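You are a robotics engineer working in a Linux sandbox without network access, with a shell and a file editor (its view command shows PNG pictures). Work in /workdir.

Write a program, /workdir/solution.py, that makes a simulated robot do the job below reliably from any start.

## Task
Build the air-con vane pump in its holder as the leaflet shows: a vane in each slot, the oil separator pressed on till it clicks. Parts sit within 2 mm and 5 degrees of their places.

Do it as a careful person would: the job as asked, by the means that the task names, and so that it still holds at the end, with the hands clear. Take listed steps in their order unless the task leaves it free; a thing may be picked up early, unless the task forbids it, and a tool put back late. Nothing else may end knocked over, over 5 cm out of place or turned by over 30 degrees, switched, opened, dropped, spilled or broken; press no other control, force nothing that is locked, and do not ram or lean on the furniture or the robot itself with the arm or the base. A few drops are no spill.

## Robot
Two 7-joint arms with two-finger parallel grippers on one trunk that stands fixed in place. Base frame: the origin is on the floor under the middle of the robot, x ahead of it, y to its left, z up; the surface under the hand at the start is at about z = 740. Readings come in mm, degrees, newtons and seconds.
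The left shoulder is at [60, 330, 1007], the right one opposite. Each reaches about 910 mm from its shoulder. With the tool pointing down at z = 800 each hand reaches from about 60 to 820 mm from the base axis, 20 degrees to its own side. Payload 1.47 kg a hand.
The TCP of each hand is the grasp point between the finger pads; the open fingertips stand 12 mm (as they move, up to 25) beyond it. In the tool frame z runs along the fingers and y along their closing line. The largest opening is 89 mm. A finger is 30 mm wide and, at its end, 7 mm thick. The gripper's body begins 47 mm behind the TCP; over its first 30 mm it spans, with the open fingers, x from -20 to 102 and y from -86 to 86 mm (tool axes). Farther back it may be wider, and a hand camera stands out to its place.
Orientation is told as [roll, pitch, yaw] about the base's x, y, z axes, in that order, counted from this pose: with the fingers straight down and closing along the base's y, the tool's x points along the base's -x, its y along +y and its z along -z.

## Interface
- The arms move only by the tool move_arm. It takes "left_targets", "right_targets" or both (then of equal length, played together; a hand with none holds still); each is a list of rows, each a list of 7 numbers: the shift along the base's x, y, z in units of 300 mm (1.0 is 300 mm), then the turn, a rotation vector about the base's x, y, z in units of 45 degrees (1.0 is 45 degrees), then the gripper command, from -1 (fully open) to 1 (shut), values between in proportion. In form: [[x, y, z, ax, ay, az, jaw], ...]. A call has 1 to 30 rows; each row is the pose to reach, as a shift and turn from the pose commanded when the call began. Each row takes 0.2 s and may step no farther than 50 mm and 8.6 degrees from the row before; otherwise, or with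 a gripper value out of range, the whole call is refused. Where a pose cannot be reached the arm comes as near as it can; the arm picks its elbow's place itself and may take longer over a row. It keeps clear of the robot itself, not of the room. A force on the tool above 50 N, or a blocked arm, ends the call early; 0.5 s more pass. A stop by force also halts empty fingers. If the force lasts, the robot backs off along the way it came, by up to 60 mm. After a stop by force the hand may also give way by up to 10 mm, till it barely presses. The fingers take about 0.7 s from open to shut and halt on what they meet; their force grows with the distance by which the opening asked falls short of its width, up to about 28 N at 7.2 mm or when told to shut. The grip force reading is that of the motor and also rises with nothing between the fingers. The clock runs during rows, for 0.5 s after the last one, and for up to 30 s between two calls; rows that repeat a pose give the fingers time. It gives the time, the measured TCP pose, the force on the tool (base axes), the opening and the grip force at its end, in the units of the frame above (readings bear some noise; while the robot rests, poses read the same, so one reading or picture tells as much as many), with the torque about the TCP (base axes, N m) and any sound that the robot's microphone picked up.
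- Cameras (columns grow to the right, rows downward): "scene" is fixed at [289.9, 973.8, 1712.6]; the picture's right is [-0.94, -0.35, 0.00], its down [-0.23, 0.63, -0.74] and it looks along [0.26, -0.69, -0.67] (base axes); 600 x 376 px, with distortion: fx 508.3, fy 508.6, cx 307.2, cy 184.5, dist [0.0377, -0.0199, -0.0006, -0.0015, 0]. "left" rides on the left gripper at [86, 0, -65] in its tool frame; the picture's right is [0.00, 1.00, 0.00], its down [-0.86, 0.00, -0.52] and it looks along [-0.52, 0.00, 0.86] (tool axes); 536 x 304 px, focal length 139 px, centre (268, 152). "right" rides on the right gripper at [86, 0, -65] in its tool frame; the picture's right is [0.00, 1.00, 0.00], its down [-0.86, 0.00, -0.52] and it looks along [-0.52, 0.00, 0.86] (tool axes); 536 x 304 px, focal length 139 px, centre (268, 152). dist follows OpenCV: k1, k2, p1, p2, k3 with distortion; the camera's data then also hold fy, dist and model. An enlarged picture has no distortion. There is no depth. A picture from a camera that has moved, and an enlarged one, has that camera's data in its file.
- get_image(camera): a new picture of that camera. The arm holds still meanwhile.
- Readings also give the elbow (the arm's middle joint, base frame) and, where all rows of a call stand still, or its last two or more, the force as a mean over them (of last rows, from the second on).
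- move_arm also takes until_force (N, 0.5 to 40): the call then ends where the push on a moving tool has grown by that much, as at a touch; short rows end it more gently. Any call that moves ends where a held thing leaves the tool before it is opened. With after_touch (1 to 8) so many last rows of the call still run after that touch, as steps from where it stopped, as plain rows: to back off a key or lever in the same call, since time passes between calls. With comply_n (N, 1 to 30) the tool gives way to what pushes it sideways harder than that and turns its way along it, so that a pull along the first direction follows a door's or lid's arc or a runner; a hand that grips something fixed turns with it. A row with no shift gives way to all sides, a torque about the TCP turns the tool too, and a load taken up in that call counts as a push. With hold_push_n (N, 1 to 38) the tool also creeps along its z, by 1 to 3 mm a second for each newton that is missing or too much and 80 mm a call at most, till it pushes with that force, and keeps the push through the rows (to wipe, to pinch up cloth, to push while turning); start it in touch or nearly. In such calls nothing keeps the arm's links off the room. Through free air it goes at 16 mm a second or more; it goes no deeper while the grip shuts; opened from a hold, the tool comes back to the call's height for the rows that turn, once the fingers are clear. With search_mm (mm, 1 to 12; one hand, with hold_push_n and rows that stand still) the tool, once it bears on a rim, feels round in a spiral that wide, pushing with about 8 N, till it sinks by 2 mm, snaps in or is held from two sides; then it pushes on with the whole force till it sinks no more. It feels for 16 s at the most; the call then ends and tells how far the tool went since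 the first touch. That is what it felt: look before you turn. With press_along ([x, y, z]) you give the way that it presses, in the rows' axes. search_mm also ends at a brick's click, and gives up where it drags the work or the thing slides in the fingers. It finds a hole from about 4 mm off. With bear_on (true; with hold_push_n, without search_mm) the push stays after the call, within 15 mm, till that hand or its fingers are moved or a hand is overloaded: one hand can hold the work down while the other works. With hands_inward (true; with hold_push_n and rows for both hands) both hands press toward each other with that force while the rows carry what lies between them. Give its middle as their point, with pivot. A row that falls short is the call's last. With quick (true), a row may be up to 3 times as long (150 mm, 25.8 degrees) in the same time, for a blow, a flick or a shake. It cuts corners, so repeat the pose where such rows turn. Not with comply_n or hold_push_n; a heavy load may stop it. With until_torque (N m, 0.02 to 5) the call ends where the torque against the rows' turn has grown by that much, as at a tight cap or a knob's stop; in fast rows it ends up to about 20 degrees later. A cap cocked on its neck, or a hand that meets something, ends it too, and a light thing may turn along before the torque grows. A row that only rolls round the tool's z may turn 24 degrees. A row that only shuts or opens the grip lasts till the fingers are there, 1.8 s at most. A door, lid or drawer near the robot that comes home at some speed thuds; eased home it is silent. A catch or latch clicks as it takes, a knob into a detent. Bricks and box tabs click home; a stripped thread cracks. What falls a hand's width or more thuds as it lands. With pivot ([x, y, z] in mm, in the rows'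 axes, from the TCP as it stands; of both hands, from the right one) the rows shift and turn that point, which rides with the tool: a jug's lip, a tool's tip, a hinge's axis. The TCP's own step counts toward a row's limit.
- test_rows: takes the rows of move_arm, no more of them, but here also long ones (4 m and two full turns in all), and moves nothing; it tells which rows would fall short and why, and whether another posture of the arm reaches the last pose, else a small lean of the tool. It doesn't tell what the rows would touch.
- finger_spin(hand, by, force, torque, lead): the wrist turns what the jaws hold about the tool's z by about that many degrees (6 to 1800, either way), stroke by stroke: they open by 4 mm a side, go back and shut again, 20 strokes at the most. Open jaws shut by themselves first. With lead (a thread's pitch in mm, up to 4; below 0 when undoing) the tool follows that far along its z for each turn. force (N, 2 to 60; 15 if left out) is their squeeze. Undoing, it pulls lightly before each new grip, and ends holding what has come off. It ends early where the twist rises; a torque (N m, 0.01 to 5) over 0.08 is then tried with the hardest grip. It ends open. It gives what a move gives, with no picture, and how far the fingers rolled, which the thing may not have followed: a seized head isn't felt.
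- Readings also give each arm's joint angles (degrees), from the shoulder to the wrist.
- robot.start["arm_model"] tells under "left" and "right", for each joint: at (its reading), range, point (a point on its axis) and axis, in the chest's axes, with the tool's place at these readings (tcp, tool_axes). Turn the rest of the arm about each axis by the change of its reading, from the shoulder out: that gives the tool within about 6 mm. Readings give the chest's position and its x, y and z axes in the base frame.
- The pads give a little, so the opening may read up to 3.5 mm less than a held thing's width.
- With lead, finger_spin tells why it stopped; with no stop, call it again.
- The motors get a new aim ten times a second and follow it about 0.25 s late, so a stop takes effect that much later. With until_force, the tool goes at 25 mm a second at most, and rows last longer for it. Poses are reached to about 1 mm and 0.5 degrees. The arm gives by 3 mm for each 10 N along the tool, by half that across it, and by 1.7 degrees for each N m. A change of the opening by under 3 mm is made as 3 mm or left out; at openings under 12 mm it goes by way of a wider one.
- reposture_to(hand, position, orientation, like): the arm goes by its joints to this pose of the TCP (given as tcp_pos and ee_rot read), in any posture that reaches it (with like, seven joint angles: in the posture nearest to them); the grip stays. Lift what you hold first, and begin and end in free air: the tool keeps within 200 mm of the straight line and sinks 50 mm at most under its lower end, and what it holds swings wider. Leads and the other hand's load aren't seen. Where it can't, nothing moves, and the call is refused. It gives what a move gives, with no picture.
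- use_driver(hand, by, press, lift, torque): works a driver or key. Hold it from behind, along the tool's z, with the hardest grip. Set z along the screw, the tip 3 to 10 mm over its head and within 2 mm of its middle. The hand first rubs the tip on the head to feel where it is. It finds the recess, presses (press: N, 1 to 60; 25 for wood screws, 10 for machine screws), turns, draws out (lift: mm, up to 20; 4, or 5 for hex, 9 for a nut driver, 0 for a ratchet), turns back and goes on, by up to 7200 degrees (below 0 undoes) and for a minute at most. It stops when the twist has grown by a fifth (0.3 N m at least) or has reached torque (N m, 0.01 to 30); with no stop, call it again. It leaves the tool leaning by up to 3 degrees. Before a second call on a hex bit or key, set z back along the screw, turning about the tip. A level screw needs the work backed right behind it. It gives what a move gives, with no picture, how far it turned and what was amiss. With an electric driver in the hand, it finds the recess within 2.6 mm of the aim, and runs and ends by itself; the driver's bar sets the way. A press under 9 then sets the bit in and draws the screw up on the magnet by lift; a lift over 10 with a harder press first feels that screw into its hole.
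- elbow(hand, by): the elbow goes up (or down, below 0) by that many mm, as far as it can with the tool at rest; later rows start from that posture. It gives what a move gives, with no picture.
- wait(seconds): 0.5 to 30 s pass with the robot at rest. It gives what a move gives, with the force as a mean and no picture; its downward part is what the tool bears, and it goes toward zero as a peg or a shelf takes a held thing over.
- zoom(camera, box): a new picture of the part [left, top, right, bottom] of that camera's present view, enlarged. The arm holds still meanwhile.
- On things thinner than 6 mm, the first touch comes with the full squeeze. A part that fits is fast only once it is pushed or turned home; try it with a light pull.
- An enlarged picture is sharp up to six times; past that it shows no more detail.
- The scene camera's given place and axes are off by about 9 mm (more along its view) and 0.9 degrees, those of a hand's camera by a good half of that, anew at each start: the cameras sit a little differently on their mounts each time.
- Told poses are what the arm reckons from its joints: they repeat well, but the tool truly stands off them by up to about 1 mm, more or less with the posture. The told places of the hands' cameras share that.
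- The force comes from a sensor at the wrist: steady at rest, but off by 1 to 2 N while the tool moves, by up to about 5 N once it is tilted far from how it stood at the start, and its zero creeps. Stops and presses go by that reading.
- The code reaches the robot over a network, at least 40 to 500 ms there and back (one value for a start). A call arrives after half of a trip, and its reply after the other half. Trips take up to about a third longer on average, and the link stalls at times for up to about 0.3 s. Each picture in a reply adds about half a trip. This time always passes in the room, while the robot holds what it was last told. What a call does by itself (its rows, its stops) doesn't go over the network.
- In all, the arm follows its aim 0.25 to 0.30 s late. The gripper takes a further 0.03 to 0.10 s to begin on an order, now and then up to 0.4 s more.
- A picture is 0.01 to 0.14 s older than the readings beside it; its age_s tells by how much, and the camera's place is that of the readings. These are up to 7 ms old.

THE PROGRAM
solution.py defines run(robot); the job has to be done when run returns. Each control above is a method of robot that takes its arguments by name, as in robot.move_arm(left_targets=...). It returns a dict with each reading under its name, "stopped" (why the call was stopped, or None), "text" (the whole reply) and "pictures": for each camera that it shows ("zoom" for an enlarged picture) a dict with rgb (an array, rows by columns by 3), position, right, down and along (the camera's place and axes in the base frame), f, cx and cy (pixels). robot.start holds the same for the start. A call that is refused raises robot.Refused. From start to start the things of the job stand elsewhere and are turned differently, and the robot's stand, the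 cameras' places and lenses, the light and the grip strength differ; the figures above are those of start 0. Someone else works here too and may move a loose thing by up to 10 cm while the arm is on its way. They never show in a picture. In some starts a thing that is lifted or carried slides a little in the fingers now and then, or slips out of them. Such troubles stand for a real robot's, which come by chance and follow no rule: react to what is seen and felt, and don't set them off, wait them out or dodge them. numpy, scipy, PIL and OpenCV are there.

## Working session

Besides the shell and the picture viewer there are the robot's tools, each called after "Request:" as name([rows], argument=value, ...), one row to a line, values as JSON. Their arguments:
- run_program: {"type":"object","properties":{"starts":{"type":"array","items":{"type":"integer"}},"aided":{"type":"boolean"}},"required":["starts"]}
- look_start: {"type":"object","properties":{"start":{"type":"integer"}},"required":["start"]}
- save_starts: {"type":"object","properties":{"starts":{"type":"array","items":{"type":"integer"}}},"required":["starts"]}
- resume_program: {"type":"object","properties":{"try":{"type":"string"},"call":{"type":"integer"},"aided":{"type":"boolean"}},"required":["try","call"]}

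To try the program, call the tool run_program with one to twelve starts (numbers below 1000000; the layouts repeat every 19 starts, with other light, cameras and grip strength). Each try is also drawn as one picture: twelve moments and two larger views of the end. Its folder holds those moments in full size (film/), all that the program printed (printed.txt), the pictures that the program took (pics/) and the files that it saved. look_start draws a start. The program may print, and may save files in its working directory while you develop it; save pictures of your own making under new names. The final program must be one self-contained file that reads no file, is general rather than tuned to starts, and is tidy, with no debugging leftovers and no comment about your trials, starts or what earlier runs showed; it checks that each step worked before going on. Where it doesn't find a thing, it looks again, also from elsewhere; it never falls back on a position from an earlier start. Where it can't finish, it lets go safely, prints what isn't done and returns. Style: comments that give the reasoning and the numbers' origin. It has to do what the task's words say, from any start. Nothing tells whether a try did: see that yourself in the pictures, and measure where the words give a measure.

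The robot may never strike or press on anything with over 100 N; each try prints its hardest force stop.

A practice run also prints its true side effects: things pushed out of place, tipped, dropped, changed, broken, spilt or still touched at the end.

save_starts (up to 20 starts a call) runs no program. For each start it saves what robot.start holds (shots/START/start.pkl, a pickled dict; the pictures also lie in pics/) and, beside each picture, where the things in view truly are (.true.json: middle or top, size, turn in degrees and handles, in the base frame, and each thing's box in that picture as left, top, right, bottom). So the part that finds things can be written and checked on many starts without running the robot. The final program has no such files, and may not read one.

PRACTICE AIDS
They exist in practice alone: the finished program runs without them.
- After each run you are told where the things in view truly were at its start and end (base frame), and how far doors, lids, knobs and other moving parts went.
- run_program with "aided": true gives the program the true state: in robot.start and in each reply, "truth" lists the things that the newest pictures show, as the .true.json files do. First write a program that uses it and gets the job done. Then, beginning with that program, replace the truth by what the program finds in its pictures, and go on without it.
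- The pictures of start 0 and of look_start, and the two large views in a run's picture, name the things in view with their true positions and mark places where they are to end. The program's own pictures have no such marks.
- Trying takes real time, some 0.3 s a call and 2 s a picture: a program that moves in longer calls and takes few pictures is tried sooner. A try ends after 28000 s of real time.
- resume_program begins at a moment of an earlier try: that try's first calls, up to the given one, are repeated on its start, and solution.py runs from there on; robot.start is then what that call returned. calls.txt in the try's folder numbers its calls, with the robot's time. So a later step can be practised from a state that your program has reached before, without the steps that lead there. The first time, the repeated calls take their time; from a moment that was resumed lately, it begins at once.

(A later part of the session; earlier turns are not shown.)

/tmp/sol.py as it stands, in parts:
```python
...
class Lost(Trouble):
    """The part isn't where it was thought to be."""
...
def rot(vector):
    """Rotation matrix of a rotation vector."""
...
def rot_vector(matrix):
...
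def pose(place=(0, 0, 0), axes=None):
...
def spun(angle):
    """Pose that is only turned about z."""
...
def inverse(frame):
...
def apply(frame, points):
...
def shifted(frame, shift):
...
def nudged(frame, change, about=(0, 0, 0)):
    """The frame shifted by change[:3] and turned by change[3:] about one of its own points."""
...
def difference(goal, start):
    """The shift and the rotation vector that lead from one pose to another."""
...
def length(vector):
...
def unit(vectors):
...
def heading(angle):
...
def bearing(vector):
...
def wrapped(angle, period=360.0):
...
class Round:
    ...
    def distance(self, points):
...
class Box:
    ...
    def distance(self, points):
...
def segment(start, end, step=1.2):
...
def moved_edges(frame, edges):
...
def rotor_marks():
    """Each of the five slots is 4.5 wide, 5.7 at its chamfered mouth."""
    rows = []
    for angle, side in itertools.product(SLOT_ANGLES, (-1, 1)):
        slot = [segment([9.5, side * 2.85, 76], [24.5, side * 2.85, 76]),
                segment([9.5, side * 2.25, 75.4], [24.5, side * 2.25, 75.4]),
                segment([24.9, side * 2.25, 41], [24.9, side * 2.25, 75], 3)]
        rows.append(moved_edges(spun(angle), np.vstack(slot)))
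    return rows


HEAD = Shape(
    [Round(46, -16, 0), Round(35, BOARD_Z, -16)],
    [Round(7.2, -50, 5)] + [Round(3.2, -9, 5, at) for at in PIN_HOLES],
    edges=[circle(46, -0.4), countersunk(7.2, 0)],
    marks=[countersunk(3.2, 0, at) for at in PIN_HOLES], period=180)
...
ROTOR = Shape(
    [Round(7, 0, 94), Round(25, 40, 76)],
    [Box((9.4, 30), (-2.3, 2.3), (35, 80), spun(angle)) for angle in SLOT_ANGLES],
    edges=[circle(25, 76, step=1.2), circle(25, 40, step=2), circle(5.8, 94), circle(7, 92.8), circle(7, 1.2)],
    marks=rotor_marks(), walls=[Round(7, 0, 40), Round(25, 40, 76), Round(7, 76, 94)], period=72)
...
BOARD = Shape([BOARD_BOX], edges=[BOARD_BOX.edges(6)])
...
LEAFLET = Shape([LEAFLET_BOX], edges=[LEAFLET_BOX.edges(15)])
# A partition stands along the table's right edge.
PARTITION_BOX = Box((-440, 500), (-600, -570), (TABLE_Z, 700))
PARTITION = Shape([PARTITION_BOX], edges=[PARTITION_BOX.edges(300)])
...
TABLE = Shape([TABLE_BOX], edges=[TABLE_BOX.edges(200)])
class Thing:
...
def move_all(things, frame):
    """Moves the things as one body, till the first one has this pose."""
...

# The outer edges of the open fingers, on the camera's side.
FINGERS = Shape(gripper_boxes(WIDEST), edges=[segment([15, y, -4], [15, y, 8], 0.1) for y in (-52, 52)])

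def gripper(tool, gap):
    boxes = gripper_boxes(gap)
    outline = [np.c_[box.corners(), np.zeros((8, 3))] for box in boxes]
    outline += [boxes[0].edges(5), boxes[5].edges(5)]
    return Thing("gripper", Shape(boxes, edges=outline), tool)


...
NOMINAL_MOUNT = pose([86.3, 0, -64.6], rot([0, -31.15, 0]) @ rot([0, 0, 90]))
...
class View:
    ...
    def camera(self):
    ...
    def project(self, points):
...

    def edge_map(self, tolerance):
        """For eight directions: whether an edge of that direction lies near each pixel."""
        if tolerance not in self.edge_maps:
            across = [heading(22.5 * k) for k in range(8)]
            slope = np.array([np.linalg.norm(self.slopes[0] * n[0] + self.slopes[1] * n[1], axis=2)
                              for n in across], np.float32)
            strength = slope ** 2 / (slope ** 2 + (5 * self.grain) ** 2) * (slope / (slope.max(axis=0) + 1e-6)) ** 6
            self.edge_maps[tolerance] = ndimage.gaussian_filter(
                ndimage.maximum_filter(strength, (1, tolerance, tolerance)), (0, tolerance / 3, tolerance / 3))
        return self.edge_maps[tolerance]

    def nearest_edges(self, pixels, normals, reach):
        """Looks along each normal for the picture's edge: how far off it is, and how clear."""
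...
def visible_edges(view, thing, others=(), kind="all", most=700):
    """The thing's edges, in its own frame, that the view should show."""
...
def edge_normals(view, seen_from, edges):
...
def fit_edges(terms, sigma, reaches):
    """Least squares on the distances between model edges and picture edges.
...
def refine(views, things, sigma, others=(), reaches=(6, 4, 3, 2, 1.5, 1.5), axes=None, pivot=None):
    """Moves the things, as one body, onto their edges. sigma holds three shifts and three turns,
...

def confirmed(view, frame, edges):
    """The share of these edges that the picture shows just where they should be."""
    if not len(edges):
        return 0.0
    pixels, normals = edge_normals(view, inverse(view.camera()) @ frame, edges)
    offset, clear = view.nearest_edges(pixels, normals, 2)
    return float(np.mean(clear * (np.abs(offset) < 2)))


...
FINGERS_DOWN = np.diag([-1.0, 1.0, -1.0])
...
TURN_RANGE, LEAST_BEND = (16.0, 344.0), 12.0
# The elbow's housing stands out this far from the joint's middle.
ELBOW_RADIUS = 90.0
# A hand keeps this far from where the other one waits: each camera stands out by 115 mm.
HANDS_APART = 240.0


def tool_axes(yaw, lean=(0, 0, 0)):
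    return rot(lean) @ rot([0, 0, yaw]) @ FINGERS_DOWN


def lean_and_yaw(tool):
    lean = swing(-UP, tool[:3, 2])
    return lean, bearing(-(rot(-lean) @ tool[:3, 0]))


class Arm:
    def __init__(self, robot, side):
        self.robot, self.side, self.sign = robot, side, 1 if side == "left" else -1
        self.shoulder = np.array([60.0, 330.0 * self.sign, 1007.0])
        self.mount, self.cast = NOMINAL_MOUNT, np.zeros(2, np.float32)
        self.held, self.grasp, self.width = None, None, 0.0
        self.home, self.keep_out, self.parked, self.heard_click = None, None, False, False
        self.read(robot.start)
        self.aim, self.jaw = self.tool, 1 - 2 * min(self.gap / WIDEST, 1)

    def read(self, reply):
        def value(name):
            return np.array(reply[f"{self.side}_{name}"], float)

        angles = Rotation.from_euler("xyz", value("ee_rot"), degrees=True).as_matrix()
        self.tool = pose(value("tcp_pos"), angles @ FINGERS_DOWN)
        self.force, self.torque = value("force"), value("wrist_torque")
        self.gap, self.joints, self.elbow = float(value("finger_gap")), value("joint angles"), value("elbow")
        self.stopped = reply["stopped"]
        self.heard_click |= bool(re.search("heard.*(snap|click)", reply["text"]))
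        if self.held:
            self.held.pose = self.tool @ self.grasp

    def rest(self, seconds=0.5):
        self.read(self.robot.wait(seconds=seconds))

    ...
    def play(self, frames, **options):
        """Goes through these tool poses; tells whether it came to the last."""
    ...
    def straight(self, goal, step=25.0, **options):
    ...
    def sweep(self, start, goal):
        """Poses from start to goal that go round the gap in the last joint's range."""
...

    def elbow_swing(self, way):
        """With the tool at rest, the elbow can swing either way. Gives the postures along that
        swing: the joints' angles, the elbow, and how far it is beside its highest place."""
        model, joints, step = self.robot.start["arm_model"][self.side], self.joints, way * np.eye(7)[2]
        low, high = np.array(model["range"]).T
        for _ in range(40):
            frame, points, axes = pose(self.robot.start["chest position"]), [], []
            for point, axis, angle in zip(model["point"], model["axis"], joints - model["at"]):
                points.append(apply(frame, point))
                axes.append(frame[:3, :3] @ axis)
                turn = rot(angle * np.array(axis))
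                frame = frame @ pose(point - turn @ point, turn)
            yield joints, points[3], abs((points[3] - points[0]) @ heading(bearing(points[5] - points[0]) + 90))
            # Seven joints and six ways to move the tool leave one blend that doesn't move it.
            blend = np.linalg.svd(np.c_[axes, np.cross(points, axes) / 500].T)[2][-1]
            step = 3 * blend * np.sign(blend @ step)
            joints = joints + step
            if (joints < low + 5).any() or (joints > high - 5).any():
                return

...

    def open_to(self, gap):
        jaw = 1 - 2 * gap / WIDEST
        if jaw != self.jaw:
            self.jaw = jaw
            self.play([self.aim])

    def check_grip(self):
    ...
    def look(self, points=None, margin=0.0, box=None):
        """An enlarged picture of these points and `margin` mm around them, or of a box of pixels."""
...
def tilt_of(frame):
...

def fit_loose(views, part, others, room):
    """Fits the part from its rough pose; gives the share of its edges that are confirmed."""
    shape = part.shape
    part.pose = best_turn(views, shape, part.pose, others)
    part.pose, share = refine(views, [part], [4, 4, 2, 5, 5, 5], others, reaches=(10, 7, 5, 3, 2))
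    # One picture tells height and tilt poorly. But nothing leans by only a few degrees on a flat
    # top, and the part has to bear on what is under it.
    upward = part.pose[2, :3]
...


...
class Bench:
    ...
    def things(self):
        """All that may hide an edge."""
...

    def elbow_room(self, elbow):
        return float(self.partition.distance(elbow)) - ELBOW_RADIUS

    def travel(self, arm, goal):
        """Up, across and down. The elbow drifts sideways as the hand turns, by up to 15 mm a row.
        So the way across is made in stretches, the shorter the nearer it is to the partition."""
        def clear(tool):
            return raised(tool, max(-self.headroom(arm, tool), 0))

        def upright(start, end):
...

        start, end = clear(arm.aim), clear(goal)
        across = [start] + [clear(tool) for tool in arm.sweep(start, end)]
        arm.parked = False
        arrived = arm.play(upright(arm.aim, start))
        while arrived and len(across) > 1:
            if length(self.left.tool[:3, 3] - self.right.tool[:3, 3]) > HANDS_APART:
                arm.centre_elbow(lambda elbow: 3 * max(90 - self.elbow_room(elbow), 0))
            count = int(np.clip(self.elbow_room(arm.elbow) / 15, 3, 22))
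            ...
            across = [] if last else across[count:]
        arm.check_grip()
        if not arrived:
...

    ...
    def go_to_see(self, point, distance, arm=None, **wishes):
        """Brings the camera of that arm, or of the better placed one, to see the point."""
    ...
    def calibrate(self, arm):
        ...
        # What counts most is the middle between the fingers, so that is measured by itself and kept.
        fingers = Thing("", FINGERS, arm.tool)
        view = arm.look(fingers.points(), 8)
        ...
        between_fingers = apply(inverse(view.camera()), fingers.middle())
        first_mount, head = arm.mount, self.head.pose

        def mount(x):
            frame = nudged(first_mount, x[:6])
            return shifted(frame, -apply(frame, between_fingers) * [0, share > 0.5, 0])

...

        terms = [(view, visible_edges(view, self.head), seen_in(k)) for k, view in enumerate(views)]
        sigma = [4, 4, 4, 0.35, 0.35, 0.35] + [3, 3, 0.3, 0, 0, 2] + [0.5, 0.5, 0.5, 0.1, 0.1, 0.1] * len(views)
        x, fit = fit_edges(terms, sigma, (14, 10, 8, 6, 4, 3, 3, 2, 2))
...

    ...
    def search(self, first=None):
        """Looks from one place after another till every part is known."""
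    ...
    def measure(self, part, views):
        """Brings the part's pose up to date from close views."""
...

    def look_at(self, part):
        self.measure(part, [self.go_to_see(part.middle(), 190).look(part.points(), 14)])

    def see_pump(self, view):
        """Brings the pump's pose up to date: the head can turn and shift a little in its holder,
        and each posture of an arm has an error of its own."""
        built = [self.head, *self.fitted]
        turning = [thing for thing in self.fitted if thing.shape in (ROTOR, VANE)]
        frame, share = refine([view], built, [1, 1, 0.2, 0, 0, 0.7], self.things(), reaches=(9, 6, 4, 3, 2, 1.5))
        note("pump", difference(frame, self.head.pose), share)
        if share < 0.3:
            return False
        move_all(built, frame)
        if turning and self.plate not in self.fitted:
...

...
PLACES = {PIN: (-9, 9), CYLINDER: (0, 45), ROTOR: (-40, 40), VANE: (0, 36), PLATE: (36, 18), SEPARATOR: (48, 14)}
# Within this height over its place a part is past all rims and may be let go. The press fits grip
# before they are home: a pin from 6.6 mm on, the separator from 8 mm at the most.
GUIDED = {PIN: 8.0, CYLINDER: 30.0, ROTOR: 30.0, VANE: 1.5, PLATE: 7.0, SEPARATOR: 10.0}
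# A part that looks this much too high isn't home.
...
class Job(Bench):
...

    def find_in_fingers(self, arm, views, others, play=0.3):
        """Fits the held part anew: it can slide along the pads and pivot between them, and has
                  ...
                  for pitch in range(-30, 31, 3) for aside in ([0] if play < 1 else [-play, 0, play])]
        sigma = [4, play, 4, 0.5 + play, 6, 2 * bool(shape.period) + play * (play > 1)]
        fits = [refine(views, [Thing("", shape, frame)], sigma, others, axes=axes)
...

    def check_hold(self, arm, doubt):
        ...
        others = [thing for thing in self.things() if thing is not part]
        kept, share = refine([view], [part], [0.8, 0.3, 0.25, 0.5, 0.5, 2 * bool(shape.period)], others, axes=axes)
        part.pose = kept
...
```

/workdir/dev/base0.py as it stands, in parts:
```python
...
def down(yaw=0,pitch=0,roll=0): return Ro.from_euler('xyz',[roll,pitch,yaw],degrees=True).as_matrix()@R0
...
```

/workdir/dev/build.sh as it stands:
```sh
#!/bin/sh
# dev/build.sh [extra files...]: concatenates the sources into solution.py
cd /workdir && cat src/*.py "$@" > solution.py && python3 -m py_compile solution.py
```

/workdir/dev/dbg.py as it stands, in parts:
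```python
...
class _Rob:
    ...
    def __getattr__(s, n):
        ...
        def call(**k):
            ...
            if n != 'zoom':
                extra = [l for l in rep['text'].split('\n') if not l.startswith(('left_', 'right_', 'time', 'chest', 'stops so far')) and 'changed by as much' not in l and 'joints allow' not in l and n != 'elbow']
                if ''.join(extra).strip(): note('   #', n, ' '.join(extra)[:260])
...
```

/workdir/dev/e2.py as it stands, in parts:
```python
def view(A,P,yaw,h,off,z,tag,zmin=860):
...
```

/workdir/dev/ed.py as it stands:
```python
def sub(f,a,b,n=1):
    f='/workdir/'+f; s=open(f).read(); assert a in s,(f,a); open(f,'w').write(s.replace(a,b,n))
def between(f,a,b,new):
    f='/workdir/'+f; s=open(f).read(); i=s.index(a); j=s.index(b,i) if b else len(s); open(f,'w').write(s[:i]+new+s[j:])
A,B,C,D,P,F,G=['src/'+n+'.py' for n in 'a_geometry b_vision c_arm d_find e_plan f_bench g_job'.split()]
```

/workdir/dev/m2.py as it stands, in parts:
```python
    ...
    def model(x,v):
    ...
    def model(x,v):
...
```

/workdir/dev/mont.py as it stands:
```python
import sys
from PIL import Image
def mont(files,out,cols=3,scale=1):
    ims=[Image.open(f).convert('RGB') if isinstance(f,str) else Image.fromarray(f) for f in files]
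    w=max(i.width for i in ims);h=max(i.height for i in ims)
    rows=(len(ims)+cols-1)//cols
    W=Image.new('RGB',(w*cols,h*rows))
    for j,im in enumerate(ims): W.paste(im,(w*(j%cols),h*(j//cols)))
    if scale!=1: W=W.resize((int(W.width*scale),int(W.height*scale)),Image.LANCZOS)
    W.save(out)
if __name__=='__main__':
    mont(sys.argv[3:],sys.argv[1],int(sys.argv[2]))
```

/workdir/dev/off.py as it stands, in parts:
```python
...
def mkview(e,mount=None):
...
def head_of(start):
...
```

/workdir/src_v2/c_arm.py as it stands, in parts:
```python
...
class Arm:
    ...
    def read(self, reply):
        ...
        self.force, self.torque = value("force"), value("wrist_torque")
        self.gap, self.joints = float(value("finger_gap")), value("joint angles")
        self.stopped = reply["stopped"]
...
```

```bash
cd /workdir && cat > dev/cal2.py <<'EOF'
exec(open('/workdir/dev/off.py').read())
import re
def middle(view):
    ticks=np.arange(-5,5,0.05); out=[]
    for side in (-1,1):
        pts=np.array([[[15,side*52+t,z] for t in ticks] for z in range(-4,9)])
        w=view.project(apply(view.tool,pts)).astype(np.float32)
        prof=cv2.remap(view.tone,w[...,0],w[...,1],cv2.INTER_LINEAR).mean(axis=(0,2))
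        out.append(ticks[(ndimage.gaussian_filter1d(prof,4,order=1)*side).argmax()])
    return np.mean(out),out[1]-out[0]
def solve(views, fview, head0, first_mount, sig_rot, sig_view, sig_vrot, mode):
    for v in views+[fview]: v.arm.mount=first_mount
    y,sp=middle(fview)
    bf=apply(inverse(first_mount),[15,y,2])
    def mount(x,on=mode=='in'):
        frame = nudged(first_mount, x[:6])
        return shifted(frame, -apply(frame, bf) * [0, on, 0])
    H=Thing('',HEAD,head0)
    terms=[(v,visible_edges(v,H),lambda x,tool=v.tool,k=k: inverse(nudged(tool,x[12+6*k:18+6*k])@mount(x))@nudged(head0,x[6:12])) for k,v in enumerate(views)]
    x,fit=fit_edges(terms,[4,4,4,*[sig_rot]*3,3,3,0.3,0,0,2]+([sig_view]*3+[sig_vrot]*3)*len(views),(14,10,8,6,4,3,3,2,2))
    return mount(x,mode!='off'),fit
CF=[(0.35,.5,.1,'off'),(0.35,.5,.1,'in'),(0.35,.5,.1,'after'),(0.7,.5,.1,'in'),(0.7,.3,.05,'in')]
tot=[]
for d in sorted(sum([glob.glob(f'/workdir/runs/{a}*') for a in sys.argv[1:]],[])):
    L=pickle.load(open(d+'/log.pkl','rb')); lines=open(d+'/log.txt').read().split('\n'); st=int(d.split('start')[1])
    vi=lambda l:int(re.search(r' v(\d+)\]',l)[1])
    for side in ('left','right'):
        ids=[vi(l) for l in lines if f'calib {side}' in l]; fi=ids[-1]+1
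        views=[mkview(L[i]) for i in ids]; fv=mkview(L[fi]); m0=L[fi]['mount']; head0=L[ids[-1]]['fits'][-1]['after']
        head0=pose([*head0[:2,3],798],rot([0,0,wrapped(bearing(head0[:3,0]),180)]))
        pv=[vi(l) for l in lines if '] pump' in l and L[vi(l)]['side']==side and float(l.split()[-1])>0.5][:12]
        hv=[vi(l) for l in lines if '] in hand' in l and L[vi(l)]['side']==side][:8]
        row=[];r=[]
        for cfg in CF:
            m,fit=solve(views,fv,head0,m0,*cfg); P=[];Hd=[]
            for i in pv:
                f=L[i]['fits'][0]; v=mkview(L[i],m); ths=[Thing('',globals()[n],p) for n,p in f['before']]; move_all(ths,f['after'])
                oth=[Thing('',globals()[n],p) for n,p in f['others']]
                fr,sh=refine([v],ths,[2,2,2,0,0,.7],oth,reaches=(9,6,4,3,2,1.5)); P.append(fr[:3,3]-[*head_of(st),798])
            for i in hv:
                f=L[i]['fits'][0]; v=mkview(L[i],m); n,p=f['before'][0]
                fr,sh=refine([v],[Thing('',globals()[n],p)],[.8,2,.25,.1,.5,0],axes=v.tool[:3,:3]); Hd.append(difference(fr,p)[:3]@v.tool[:3,1])
            P=np.array(P).reshape(-1,3); e=np.sqrt((P[:,:2]**2).sum(1).mean()) if len(P) else np.nan; z=P[:,2].mean() if len(P) else np.nan
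            row.append(f"{rot_vector(m@inverse(NOMINAL_MOUNT)).round(1)} f{fit:.2f} e{e:.2f} z{z:.1f} h{np.median(Hd):.2f}"); r.append([e,abs(z),abs(np.median(Hd))])
        tot.append(r); print(d[-11:],side[0],*row,sep=' | ',flush=True)
print(np.nanmean(tot,axis=0))
EOF
(python3 dev/cal2.py 017 > /tmp/c1 2>&1 & python3 dev/cal2.py 018 > /tmp/c2 2>&1; wait; cat /tmp/c1 /tmp/c2 | cut -c1-260)
```

```text
017_start58 | l | [0.2 0.1 0. ] f0.86 e1.45 z0.2 h-0.70 | [ 0.5  0.1 -0.2] f0.86 e1.37 z-0.0 h0.14 | [0.2 0.1 0. ] f0.86 e1.54 z0.2 h0.20 | [ 0.6  0.2 -0.2] f0.86 e1.38 z-0.2 h0.06 | [ 0.6  0.1 -0.2] f0.86 e1.36 z-0.1 h0.08
017_start58 | r | [0.2 0.2 0. ] f0.89 e0.43 z0.9 h-0.29 | [0.2 0.2 0. ] f0.89 e0.43 z0.9 h-0.20 | [0.2 0.2 0. ] f0.89 e0.43 z0.9 h-0.19 | [0.3 0.3 0.1] f0.89 e0.52 z0.9 h-0.25 | [0.3 0.3 0.1] f0.88 e0.53 z0.8 h-0.25
017_start66 | l | [-0.   0.1  0. ] f0.82 e1.71 z1.0 h-0.26 | [ 0.2  0.1 -0.1] f0.81 e1.67 z1.0 h0.23 | [-0.   0.1  0. ] f0.82 e1.72 z1.0 h0.37 | [ 0.2  0.2 -0.2] f0.82 e1.68 z0.8 h0.27 | [ 0.1  0.2 -0.2] f0.82 e1.69 z0.8 h0.28
017_start66 | r | [-0.  -0.2  0. ] f0.90 e1.10 z-0.1 h0.35 | [-0.1 -0.2  0. ] f0.89 e1.09 z-0.1 h0.22 | [-0.  -0.2  0. ] f0.90 e1.08 z-0.1 h0.22 | [-0.1 -0.3  0.1] f0.89 e1.16 z-0.0 h0.22 | [-0.1 -0.3  0.1] f0.89 e1.18 z0.0 h0.22
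017_start69 | l | [ 0.1 -0.  -0. ] f0.80 e1.27 z0.6 h-0.26 | [ 0.2 -0.  -0.1] f0.80 e1.12 z0.6 h0.14 | [ 0.1 -0.  -0. ] f0.80 e1.06 z0.6 h0.20 | [ 0.2 -0.  -0.1] f0.80 e1.15 z0.6 h0.11 | [ 0.3 -0.  -0. ] f0.80 e1.18 z0.6 h0.07
017_start69 | r | [ 0.1  0.1 -0. ] f0.86 e1.37 z0.2 h0.07 | [ 0.1  0.1 -0. ] f0.86 e1.39 z0.2 h0.15 | [ 0.1  0.1 -0. ] f0.86 e1.41 z0.2 h0.16 | [0.1 0.2 0. ] f0.86 e1.40 z0.1 h0.12 | [0.2 0.1 0.1] f0.86 e1.35 z0.3 h0.10
017_start70 | l | [-0.1 -0.1  0. ] f0.78 e0.82 z0.4 h0.34 | [-0.4 -0.1  0.2] f0.78 e1.21 z0.5 h-0.41 | [-0.1 -0.1  0. ] f0.78 e1.63 z0.8 h-0.59 | [-0.5 -0.3  0.1] f0.78 e1.12 z0.8 h-0.35 | [-0.6 -0.3 -0.1] f0.78 e0.82 z0.7 h-0.18
017_start70 | r | [ 0.1  0.1 -0. ] f0.78 e0.93 z0.9 h0.37 | [-0.1  0.1  0.1] f0.78 e0.72 z0.9 h-0.05 | [ 0.1  0.1 -0. ] f0.78 e0.59 z0.9 h-0.12 | [-0.1  0.1  0.2] f0.78 e0.67 z0.8 h-0.09 | [-0.   0.3  0.2] f0.78 e0.63 z0.6 h-0.11
017_start72 | l | [ 0.1 -0.1  0. ] f0.84 e0.23 z0.1 h-0.50 | [ 0.2 -0.1 -0.1] f0.84 e0.49 z0.0 h-0.11 | [ 0.1 -0.1  0. ] f0.84 e0.56 z0.1 h-0.11 | [ 0.2 -0.1 -0.1] f0.83 e0.40 z0.2 h-0.12 | [ 0.2 -0.2  0. ] f0.84 e0.27 z0.4 h-0.15
017_start72 | r | [-0.1  0.  -0. ] f0.91 e1.15 z-0.3 h0.23 | [-0.2  0.   0.1] f0.91 e1.06 z-0.4 h-0.15 | [-0.1  0.  -0. ] f0.91 e1.06 z-0.3 h-0.19 | [-0.3  0.1  0.1] f0.91 e1.07 z-0.4 h-0.12 | [-0.3 -0.   0. ] f0.91 e1.07 z-0.3 h-0.12
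[[1.04 0.48 0.34]
 [1.06 0.46 0.18]
 [1.11 0.51 0.24]
 [1.06 0.49 0.17]
 [1.01 0.47 0.16]]
018_start77 | l | [ 0. -0. -0.] f0.81 e0.75 z0.5 h-0.41 | [ 0.3 -0.  -0.1] f0.82 e0.59 z0.3 h0.16 | [ 0. -0. -0.] f0.81 e0.71 z0.5 h0.18 | [ 0.3 -0.1 -0.1] f0.82 e0.60 z0.3 h0.15 | [ 0.3 -0.  -0.1] f0.82 e0.60 z0.3 h0.14
018_start77 | r | [ 0.  -0.1 -0. ] f0.84 e0.49 z0.5 h0.10 | [ 0.  -0.1  0. ] f0.84 e0.47 z0.5 h0.06 | [ 0.  -0.1 -0. ] f0.84 e0.46 z0.5 h0.05 | [ 0.  -0.1  0. ] f0.84 e0.45 z0.6 h0.05 | [ 0.1 -0.2  0.1] f0.84 e0.40 z0.7 h0.02
018_start78 | l | [-0.   0.1 -0. ] f0.77 e0.70 z0.5 h0.48 | [-0.1  0.1  0. ] f0.77 e0.78 z0.6 h0.26 | [-0.   0.1 -0. ] f0.77 e0.87 z0.5 h0.20 | [-0.2  0.1 -0. ] f0.78 e0.73 z0.5 h0.28 | [-0.2  0.3 -0.1] f0.78 e0.65 z0.2 h0.30
018_start78 | r | [ 0.   0.1 -0. ] f0.82 e0.94 z0.1 h0.07 | [ 0.  0. -0.] f0.82 e0.94 z0.1 h0.06 | [ 0.   0.1 -0. ] f0.82 e0.93 z0.1 h0.05 | [0.  0.1 0. ] f0.82 e0.92 z0.1 h0.05 | [0.  0.1 0. ] f0.82 e0.92 z0.1 h0.04
018_start79 | l | [0.  0.1 0. ] f0.82 e1.39 z0.9 h-0.09 | [ 0.1  0.1 -0. ] f0.83 e1.35 z0.9 h0.02 | [0.  0.1 0. ] f0.82 e1.33 z0.9 h0.03 | [ 0.1  0.2 -0. ] f0.83 e1.38 z0.7 h0.01 | [ 0.   0.2 -0.1] f0.83 e1.35 z0.7 h0.02
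018_start79 | r | [ 0.1 -0.1 -0. ] f0.79 e0.87 z0.5 h0.04 | [-0.  -0.1  0. ] f0.79 e0.88 z0.5 h-0.17 | [ 0.1 -0.1 -0. ] f0.79 e0.90 z0.5 h-0.22 | [ 0.  -0.2  0.1] f0.79 e0.84 z0.7 h-0.18 | [ 0.1 -0.2  0.2] f0.79 e0.87 z0.6 h-0.21
018_start80 | l | [-0.  -0.1 -0. ] f0.78 e1.45 z-0.5 h0.09 | [-0.  -0.1 -0. ] f0.78 e1.44 z-0.5 h0.15 | [-0.  -0.1 -0. ] f0.78 e1.43 z-0.5 h0.16 | [-0.1 -0.3 -0.1] f0.78 e1.38 z-0.3 h0.18 | [-0.1 -0.4 -0.1] f0.78 e1.35 z-0.1 h0.20
018_start80 | r | [-0.   0.3 -0. ] f0.86 e0.78 z0.7 h0.21 | [-0.1  0.4  0.1] f0.86 e0.69 z0.7 h-0.15 | [-0.   0.3 -0. ] f0.86 e0.72 z0.7 h-0.17 | [-0.1  0.6  0.1] f0.86 e0.77 z0.4 h-0.13 | [-0.1  0.6  0.1] f0.85 e0.74 z0.4 h-0.14
018_start81 | l | [-0.  -0.1  0. ] f0.82 e2.17 z-0.2 h-0.47 | [ 0.2 -0.1 -0.1] f0.82 e1.92 z-0.2 h0.05 | [-0.  -0.1  0. ] f0.82 e1.78 z-0.2 h0.20 | [ 0.2 -0.2 -0.1] f0.82 e1.93 z-0.1 h0.02 | [ 0.2 -0.3 -0. ] f0.82 e1.96 z0.1 h-0.03
018_start81 | r | [ 0.   0.2 -0. ] f0.86 e1.28 z0.3 h0.90 | [-0.3  0.2  0.3] f0.86 e0.86 z0.5 h-0.21 | [ 0.   0.2 -0. ] f0.86 e1.00 z0.5 h-0.34 | [-0.2  0.4  0.4] f0.86 e0.89 z0.2 h-0.27 | [-0.1  0.3  0.6] f0.86 e0.89 z0.2 h-0.34
018_start85 | l | [-0.  -0.1  0. ] f0.86 e1.24 z-0.1 h-0.47 | [ 0.2 -0.1 -0.2] f0.85 e0.87 z-0.2 h0.07 | [-0.  -0.1  0. ] f0.86 e0.80 z-0.1 h0.23 | [ 0.1 -0.2 -0.3] f0.86 e0.80 z-0.0 h0.12 | [ 0.  -0.4 -0.4] f0.86 e0.79 z0.4 h0.17
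018_start85 | r | [-0.1  0.  -0. ] f0.89 e1.01 z0.3 h-0.03 | [-0.1 -0.  -0. ] f0.89 e0.94 z0.3 h0.09 | [-0.1  0.  -0. ] f0.89 e0.91 z0.3 h0.10 | [-0.1  0.  -0.1] f0.90 e0.84 z0.3 h0.16 | [-0.1 -0.  -0.2] f0.89 e0.81 z0.3 h0.18
[[1.09 0.44 0.28]
 [0.98 0.44 0.12]
 [0.99 0.45 0.16]
 [0.96 0.33 0.13]
 [0.94 0.34 0.15]]
```

```bash
cd /workdir && sed -n '/c346 v58/,$p' runs/018_start81/log.txt | cut -c1-170; grep -E "^(279|280|281|282|283) " runs/018_start78/joints.txt | cut -c1-110; python3 dev/show.py 018_start81 59-72 c4 k1
```

```text
[611s c346 v58]    # move_arm heard: thud stopped in row 5 (right hand): the held thing left the tool; the commanded pose is now the measured one
[611s c346 v58] TROUBLE the vane 1 has slipped out of the fingers
[618s c351 v59] measure vane 1 [ 596.73 -110.22  752.17] [ 0.85  0.12 90.48] 0.55
[618s c351 v59] plan vane 1 right [-6.    0.   48.75] 0.00 14 4
[627s c354 v60] measure vane 1 [ 598.61 -110.77  752.34] [ 0.39 -0.57 91.08] 0.40
[627s c354 v60] TROUBLE the vane 1 isn't where it was
[633s c359 v61] measure vane 1 [ 597.8  -110.44  752.32] [-0.56  0.05 90.52] 0.73
[633s c359 v61] plan vane 1 right [-6.    0.   48.75] 0.00 14 4
[647s c363 v62] measure vane 1 [ 595.77 -110.17  752.38] [ 0.79  0.41 90.63] 0.33
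[647s c363 v62] TROUBLE the vane 1 isn't where it was
[654s c368 v63] measure vane 1 [ 596.89 -110.21  752.46] [ 0.58 -0.07 90.55] 0.68
[654s c368 v63] plan vane 1 left [-4.06  0.   50.6 ] 8.00 14 4
[670s c373 v64] measure vane 1 [ 598.55 -108.76  752.46] [-0.73 -0.73 90.06] 0.51
[681s c381 v64] gripped vane 1 0.00 4 [-0.1 -0.2  0. ]
[682s c382 v64] TROUBLE the fingers didn't shut on the vane 1
[697s c390 v65] measure vane 1 [ 598.01 -110.04  752.52] [ 0.33 -0.45 90.53] 0.73
[697s c390 v65] plan vane 1 left [ 7.5  -0.   48.75] 0.00 16 4
[714s c395 v66] measure vane 1 [ 597.92 -108.18  752.49] [-0.52 -0.06 89.94] 0.42
[724s c403 v66] gripped vane 1 0.00 4 [-0.3 -0.8  0. ]
[726s c404 v66] TROUBLE the fingers didn't shut on the vane 1
[738s c410 v67] measure vane 1 [ 597.86 -110.11  752.55] [ 0.01 -0.65 90.55] 0.71
[738s c410 v67] plan vane 1 right [-6.    0.   48.75] 0.00 14 4
[749s c413 v68] measure vane 1 [ 597.62 -110.28  752.67] [ 0.74  0.05 90.21] 0.35
[749s c413 v68] TROUBLE the vane 1 isn't where it was
[755s c418 v69] measure vane 1 [ 597.91 -110.2   752.65] [-0.08 -0.61 90.69] 0.75
[755s c418 v69] plan vane 1 right [-6.    0.   48.75] 0.00 14 4
[771s c422 v70] measure vane 1 [ 596.67 -110.06  752.71] [-0.49 -0.54 90.65] 0.27
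[771s c422 v70] TROUBLE the vane 1 isn't where it was
[777s c427 v71] measure vane 1 [ 596.67 -110.2   752.74] [ 0.43 -0.09 90.53] 0.72
[777s c427 v71] plan vane 1 left [-4.06  0.   50.6 ] 8.00 14 4
[795s c432 v72] measure vane 1 [ 598.57 -108.91  752.75] [-0.75 -0.61 89.85] 0.53
[805s c440 v72] gripped vane 1 0.00 4 [-0.1 -0.6 -0.2]
[807s c441 v72] TROUBLE the fingers didn't shut on the vane 1
[813s c443 v72] end; cpu 114.25 elbow min y -429.10
279 wait [592, 96, 915] [11, 19, 13, 104, -2, 50, -21] [199, 290, 1267] [400, -330, 960] [14, -25, -12, 142, -
281 move_arm [546, -17, 852] [19, 33, 20, 93, -13, 56, -46] [243, 248, 1227] [400, -330, 960] [14, -25, -12, 1
282 move_arm [546, -17, 882] [19, 30, 21, 92, -12, 60, -47] [235, 251, 1234] [400, -330, 960] [14, -25, -12, 1
283 move_arm [546, -17, 889] [19, 30, 21, 91, -12, 61, -47] [233, 252, 1236] [400, -330, 960] [14, -25, -12, 1
```

View /workdir/dev/a.png

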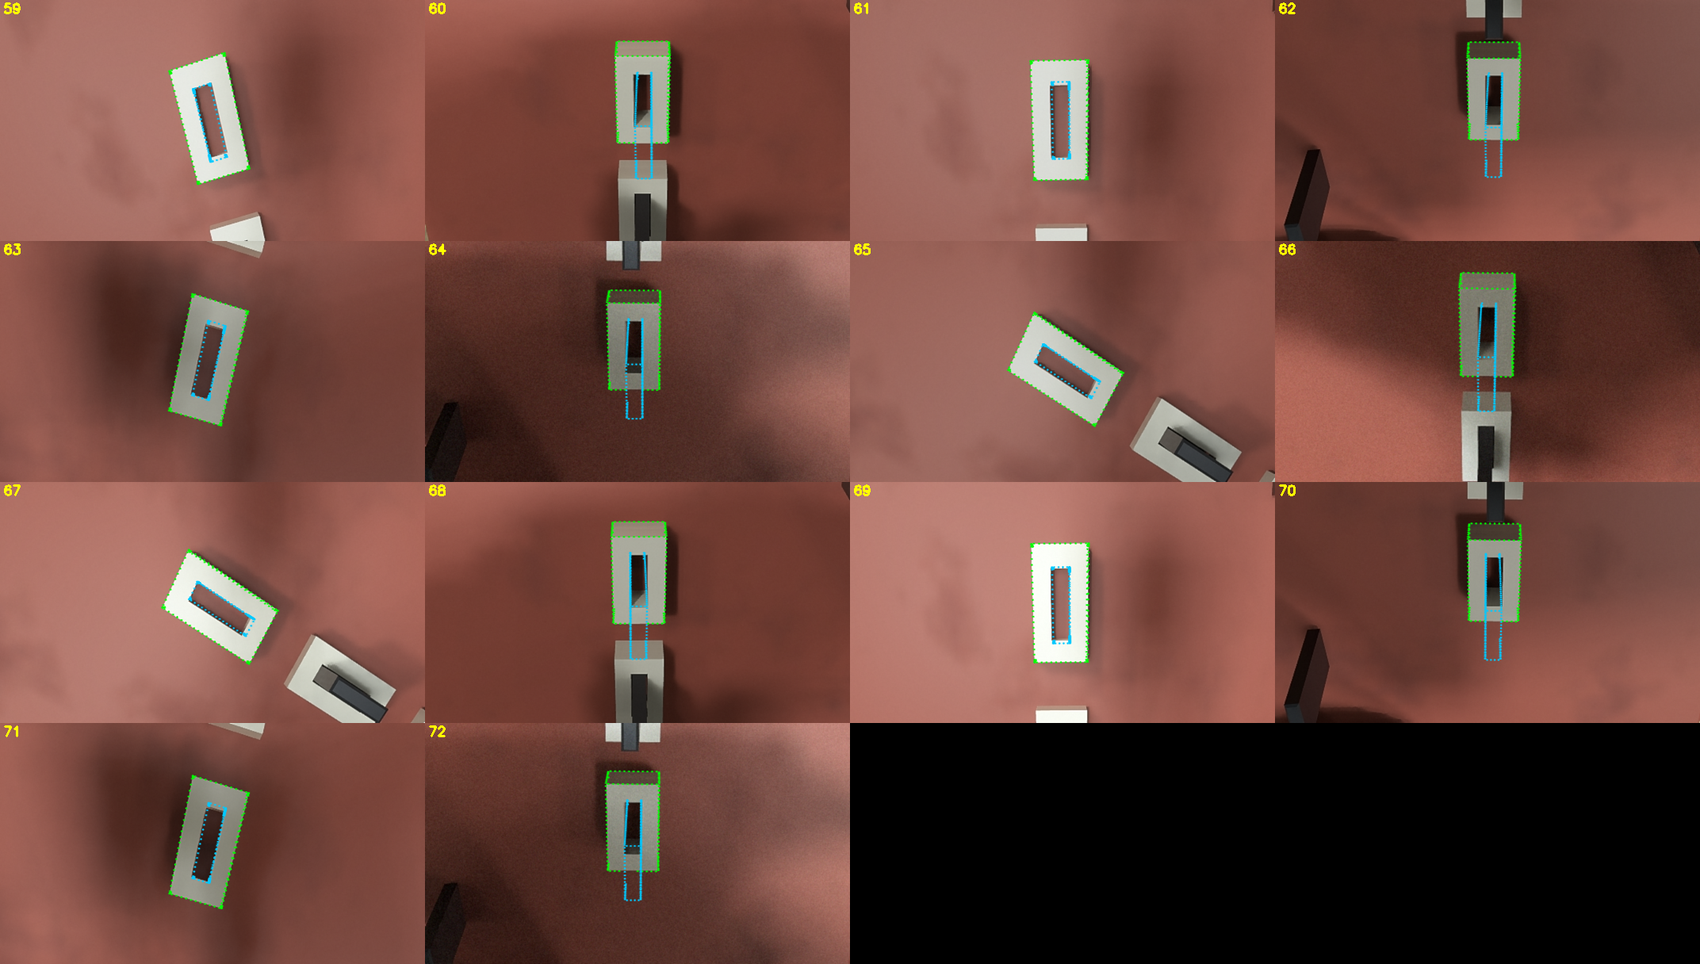

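```bash
cd /workdir && cat > /tmp/e.py <<'EOF'
exec(open('/workdir/dev/ed.py').read())
# --- elbow path
sub(A,'''# A partition stands along the table's right edge.
PARTITION_BOX = Box((-440, 500),''','''# A partition stands along the table's right edge and goes on past the robot's shoulder.
PARTITION_BOX = Box((-1000, 500),''')
between(C,'    def elbow_swing(self, way):','    def open_to','''    # The elbow

    def chain(self, joints):
        """By the arm model: a point on each joint's axis, the axes, and the tool's pose."""
        frame, points, axes = pose(self.robot.start["chest position"]), [], []
        for point, axis, angle in zip(self.model["point"], self.model["axis"], joints - self.model["at"]):
            points.append(apply(frame, point))
            axes.append(frame[:3, :3] @ axis)
            turn = rot(angle * np.array(axis))
            frame = frame @ pose(point - turn @ point, turn)
        return np.array(points), np.array(axes), frame @ pose(self.model["tcp"], np.transpose(self.model["tool_axes"]))

    def foresee(self, joints, frames, partition):
        """The arm follows tool poses with the least motion of its joints, so its elbow drifts. Gives
        what that would cost from this posture on, and the elbow's least room to the partition."""
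        low, high = np.array(self.model["range"]).T
        elbows, spare = [], []
        for frame in frames:
            for _ in range(2):
                points, axes, tool = self.chain(joints)
                rates = np.c_[np.radians(np.cross(axes, tool[:3, 3] - points)), axes].T
                joints = joints + np.clip(np.linalg.pinv(rates) @ difference(frame, tool), -20, 20)
            elbows.append(points[3])
            spare.append(np.minimum(joints - low, high - joints).min())
        room = partition.distance(np.array(elbows)).min() - ELBOW_RADIUS
        # All grasps are planned for an elbow in the upright plane through shoulder and wrist.
        aside = abs((points[3] - points[0]) @ heading(bearing(points[5] - points[0]) + 90))
        return aside + 3 * max(60 - room, 0) + 8 * max(10 - min(spare), 0), room

    def elbow_swing(self, way):
        """The postures that the arm passes, 9 degrees apart, as its elbow swings with the tool at rest."""
        joints, step = self.joints, way * np.eye(7)[2]
        low, high = np.array(self.model["range"]).T
        postures = []
        while len(postures) < 40 and (joints > low + 2).all() and (joints < high - 2).all():
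            postures.append(joints)
            points, axes, _ = self.chain(joints)
            # Seven joints and six ways to move the tool leave one blend that doesn't move it.
            blend = np.linalg.svd(np.c_[axes, np.cross(points, axes) / 500].T)[2][-1]
            step = 3 * blend * np.sign(blend @ step)
            joints = joints + step
        return postures[3::3]

    def ready_elbow(self, frames, partition):
        """Swings the elbow to where it is best placed for going through these poses, if that gains
        enough. It goes in stages of 27 degrees, so that the tool strays by no more than 5 mm."""
        cost, stages = self.foresee(self.joints, frames, partition)[0], []
        least = cost - 40
        for way in (1, -1) if cost > 60 else ():
            postures = self.elbow_swing(way)
            for k, joints in enumerate(postures):
                cost = self.foresee(joints, frames, partition)[0] + k
                if cost < least:
                    least, stages = cost, postures[k % 3:k + 1:3]
        place = self.aim[:3, 3].tolist()
        angles = Rotation.from_matrix(self.aim[:3, :3] @ FINGERS_DOWN).as_euler("xyz", degrees=True).tolist()
        for joints in stages:
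            try:
                self.read(self.robot.reposture_to(hand=self.side, position=place, orientation=angles, like=joints.tolist()))
            except self.robot.Refused:
                break
            self.aim = self.tool

    def cross(self, frames, partition):
        """Goes through these poses, of which the first is the present one. Where the elbow would
        come near the partition on the way, it stops halfway and swings it in once more."""
        self.ready_elbow(frames, partition)
        if self.foresee(self.joints, frames, partition)[1] < 25 and len(frames) > 4:
            half = len(frames) // 2
            return self.cross(frames[:half + 1], partition) and self.cross(frames[half:], partition)
        return self.play(frames)

    # The fingers

''')
sub(C,'''self.gap, self.joints, self.elbow = float(value("finger_gap")), value("joint angles"), value("elbow")''','''self.gap, self.joints = float(value("finger_gap")), value("joint angles")''')
sub(C,'''        self.mount, self.cast =''','''        self.model = robot.start["arm_model"][side]
        self.mount, self.cast =''')
between(F,'    def elbow_room(self, elbow):','        def clear(tool):','''    def travel(self, arm, goal):
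        """Up, across and down."""
''')
between(F,'        across = [start] + [clear(tool)','        arm.check_grip()','''        across = [start] + [clear(tool) for tool in arm.sweep(start, end)]
        arm.parked = False
        arrived = arm.play(upright(arm.aim, start)) and arm.cross(across + upright(end, goal), self.partition)
        if not arrived and not arm.stopped and length(goal[:3, 3] - arm.tool[:3, 3]) < 10:
            arrived = arm.straight(goal)
''')
# --- fingers
between(A,"# The outer edges of the open fingers","def gripper(tool, gap):","")
sub(B,'''    def edge_map(self, tolerance):''','''    def between_fingers(self):
        """The point midway between the open fingers, in the camera's frame. Their outer edges stand
        dark against the table, 52 mm to either side and 15 mm toward the camera."""
        ticks, edges = np.arange(-5, 5, 0.05), []
        for side in (-1, 1):
            points = [[[15, side * 52 + tick, z] for tick in ticks] for z in range(-4, 9)]
            where = self.project(apply(self.tool, points)).astype(np.float32)
            profile = cv2.remap(self.tone, where[..., 0], where[..., 1], cv2.INTER_LINEAR).mean(axis=(0, 2))
            edges.append(ticks[np.argmax(side * ndimage.gaussian_filter1d(profile, 4, order=1))])
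        return apply(inverse(self.arm.mount), [15, np.mean(edges), 2])

    def edge_map(self, tolerance):''')
between(F,'        fingers = Thing("", FINGERS, arm.tool)','        first_mount, head =','''        between_fingers = arm.look(apply(arm.tool, [[15, -52, 2], [15, 52, 2]]), 12).between_fingers()
''')
sub(F,'* [0, share > 0.5, 0])','* [0, 1, 0])')
sub(F,'[4, 4, 4, 0.35, 0.35, 0.35] + [3, 3, 0.3, 0, 0, 2] + [0.5, 0.5, 0.5, 0.1, 0.1, 0.1]','[4, 4, 4, 0.6, 0.6, 0.6] + [3, 3, 0.3, 0, 0, 2] + [0.4, 0.4, 0.4, 0.08, 0.08, 0.08]')
# --- rotor
between(A,'        slot = [segment([9.5','        rows.append(moved_edges(spun(angle)','''        slot = [segment([9.5, side * 2.85, 76], [24.5, side * 2.85, 76]),
                segment([9.5, side * 2.25, 75.4], [24.5, side * 2.25, 75.4]),
                segment([9.5, side * 2.25, 40], [24.5, side * 2.25, 40]),
                segment([24.9, side * 2.25, 41], [24.9, side * 2.25, 75], 3)]
''')
sub(D,'''    # One picture tells height and tilt poorly.''','''    if shape is ROTOR and tilt_of(part.pose) > 45:
        part.pose = right_way_round(views, part.pose, others)
    # One picture tells height and tilt poorly.''')
sub(D,'''def fit_loose(''','''def right_way_round(views, frame, others):
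    """The rotor's body fits either way round. Its shaft is 22 mm longer at the lower end."""
    def long_end(way):
        shares = []
        for view in views:
            edges = visible_edges(view, Thing("", ROTOR, way), others)
            shares.append(confirmed(view, way, edges[edges[:, 2] < 20], 5))
        return np.mean(shares)

    flipped = frame @ pose([0, 0, 40 + 76], rot([180, 0, 0]))
    note("ends", long_end(frame), long_end(flipped))
    return flipped if long_end(flipped) > long_end(frame) + 0.15 else frame


def fit_loose(''')
between(B,'def confirmed(view','','''def confirmed(view, frame, edges, reach=2):
    """The share of these edges that the picture shows within `reach` pixels of where they should be."""
    if not len(edges):
        return 0.0
    pixels, normals = edge_normals(view, inverse(view.camera()) @ frame, edges)
    offset, clear = view.nearest_edges(pixels, normals, reach)
    return float(np.mean(clear * (np.abs(offset) < reach)))
''')
between(F,'    def look_at(self, part):','    def see_pump','''    def look_at(self, part):
        """From straight above, an empty holder has the same edges as a full one."""
        in_holder = part in self.in_holders
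        line = unit(self.site[:3, :3] @ [0.6 * in_holder, 0, -1])
        view = self.go_to_see(part.middle(), 190, line=line).look(part.points(), 24 if part is self.rotor else 14)
        self.measure(part, [view])
        if in_holder:
            edges = visible_edges(view, part, self.things())
            note("top", confirmed(view, part.pose, edges[edges[:, 2] > 22]))
            if confirmed(view, part.pose, edges[edges[:, 2] > 22]) < 0.4:
                raise Lost(f"the {part.name} isn't in its holder")

''')
# --- separator
sub(G,'''# Within this height over its place a part is past all rims and may be let go. The press fits grip
# before they are home: a pin from 6.6 mm on, the separator from 8 mm at the most.''','''# Within this height over its place a part is past all rims and may be let go. The press fits grip
# before they are home: a pin from 6.6 mm on, the separator in its last 2 mm.''')
sub(G,'SEPARATOR: 10.0}','SEPARATOR: 4.5}')
sub(G,'''[0.8, 0.3, 0.25, 0.5, 0.5, 2 * bool(shape.period)], others, axes=axes)''','''[0.8, 0.5, 0.25, 0.4, 0.5, 2 * bool(shape.period)], others, axes=axes)''')
sub(G,'def find_in_fingers(self, arm, views, others, play=0.3):','def find_in_fingers(self, arm, views, others, play=0.5):')
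sub(G,'0.5 + play, 6,','0.3 + play, 6,')
sub('dev/dbg.py'," and 'changed by as much' not in l and 'joints allow' not in l and n != 'elbow'","")
EOF
python3 /tmp/e.py && dev/build.sh dev/dbg.py && cat > /tmp/t.py <<'EOF'
exec(open('/workdir/dev/off.py').read())
note=lambda *a: print('   ',*a)
for run,ids in (('018_start81',(43,44,45)),('017_start66',None)):
    L=pickle.load(open(f'runs/{run}/log.pkl','rb'))
    j=pose([*head_of(int(run.split('start')[1])),798]); room=[Thing(n,s,j) for n,s in (('l',LEAFLET),('b',BOARD),('t',TABLE))]
    for i,e in enumerate(L):
        fs=[f for f in e['fits'] if f['before'][0][0]=='ROTOR' and tilt_of(f['after'])>60]
        if not fs or e['gap']<80: continue
        f=max(fs,key=lambda f:f['share']); v=mkview(e)
        for fr in (f['after'],f['after']@pose([0,0,116],rot([180,0,0]))):
            t=Thing('',ROTOR,fr); sh=fit_loose([v],t,[],room); print(run,i,t.pose[:3,2],round(sh,2))
EOF
python3 /tmp/t.py
```

```text
    ends 0.6363858580589294 0.5998576879501343
018_start81 17 [-0.69  0.72 -0.07] 0.21
    ends 0.49247321486473083 0.6415174603462219
018_start81 17 [ 0.72 -0.69  0.07] 0.19
    ends 0.5820682048797607 0.294587105512619
018_start81 41 [ 0.03 -1.   -0.  ] 0.38
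    ends 0.29171666502952576 0.7924692034721375
018_start81 41 [ 0.07 -1.   -0.  ] 0.59
    ends 0.5801883339881897 0.8515419960021973
018_start81 43 [ 0.09 -1.    0.  ] 0.77
    ends 0.9264714121818542 0.6601614356040955
018_start81 43 [ 0.09 -1.    0.  ] 0.78
    ends 0.17763541638851166 0.7549663186073303
018_start81 44 [ 0.07 -1.    0.  ] 0.63
    ends 0.7567715048789978 0.17811144888401031
018_start81 44 [ 0.07 -1.    0.  ] 0.64
    ends 0.158746138215065 0.8928945064544678
018_start81 45 [ 0.07 -1.   -0.  ] 0.72
    ends 0.900127649307251 0.12676653265953064
018_start81 45 [ 0.07 -1.   -0.  ] 0.69
    ends 0.1315915733575821 0.4436962306499481
017_start66 17 [ 0.82 -0.56  0.09] 0.23
    ends 0.3577151894569397 0.09697424620389938
017_start66 17 [ 0.85 -0.52  0.06] 0.26
    ends 0.3072139322757721 0.22775369882583618
017_start66 18 [ 0.52 -0.85  0.  ] 0.19
    ends 0.30155470967292786 0.28272417187690735
017_start66 18 [-0.55  0.84 -0.  ] 0.18
    ends 0.4204341769218445 0.0
017_start66 19 [-0.96 -0.27 -0.  ] 0.33
    ends 0.0 0.3826695382595062
017_start66 19 [-0.96 -0.27 -0.  ] 0.34
    ends 0.22209826111793518 0.18634767830371857
017_start66 21 [0.97 0.25 0.  ] 0.32
    ends 0.20843681693077087 0.2707836925983429
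017_start66 21 [-0.97 -0.25  0.  ] 0.26
    ends 0.36265015602111816 0.1804783195257187
017_start66 22 [-0.48  0.87  0.  ] 0.28
    ends 0.19290755689144135 0.30359411239624023
017_start66 22 [ 0.46 -0.89 -0.  ] 0.21
    ends 0.9411675930023193 0.12929874658584595
017_start66 43 [ 0.47  0.88 -0.  ] 0.74
    ends 0.1291041225194931 0.9389179944992065
017_start66 43 [0.47 0.88 0.  ] 0.73
    ends 0.8533759117126465 0.13253675401210785
017_start66 44 [ 0.47  0.88 -0.  ] 0.67
    ends 0.14160607755184174 0.8538182973861694
017_start66 44 [ 0.47  0.88 -0.  ] 0.69
    ends 0.9093860983848572 0.21888715028762817
017_start66 45 [ 0.47  0.88 -0.  ] 0.69
    ends 0.22158706188201904 0.9063002467155457
017_start66 45 [0.47 0.88 0.  ] 0.65
```

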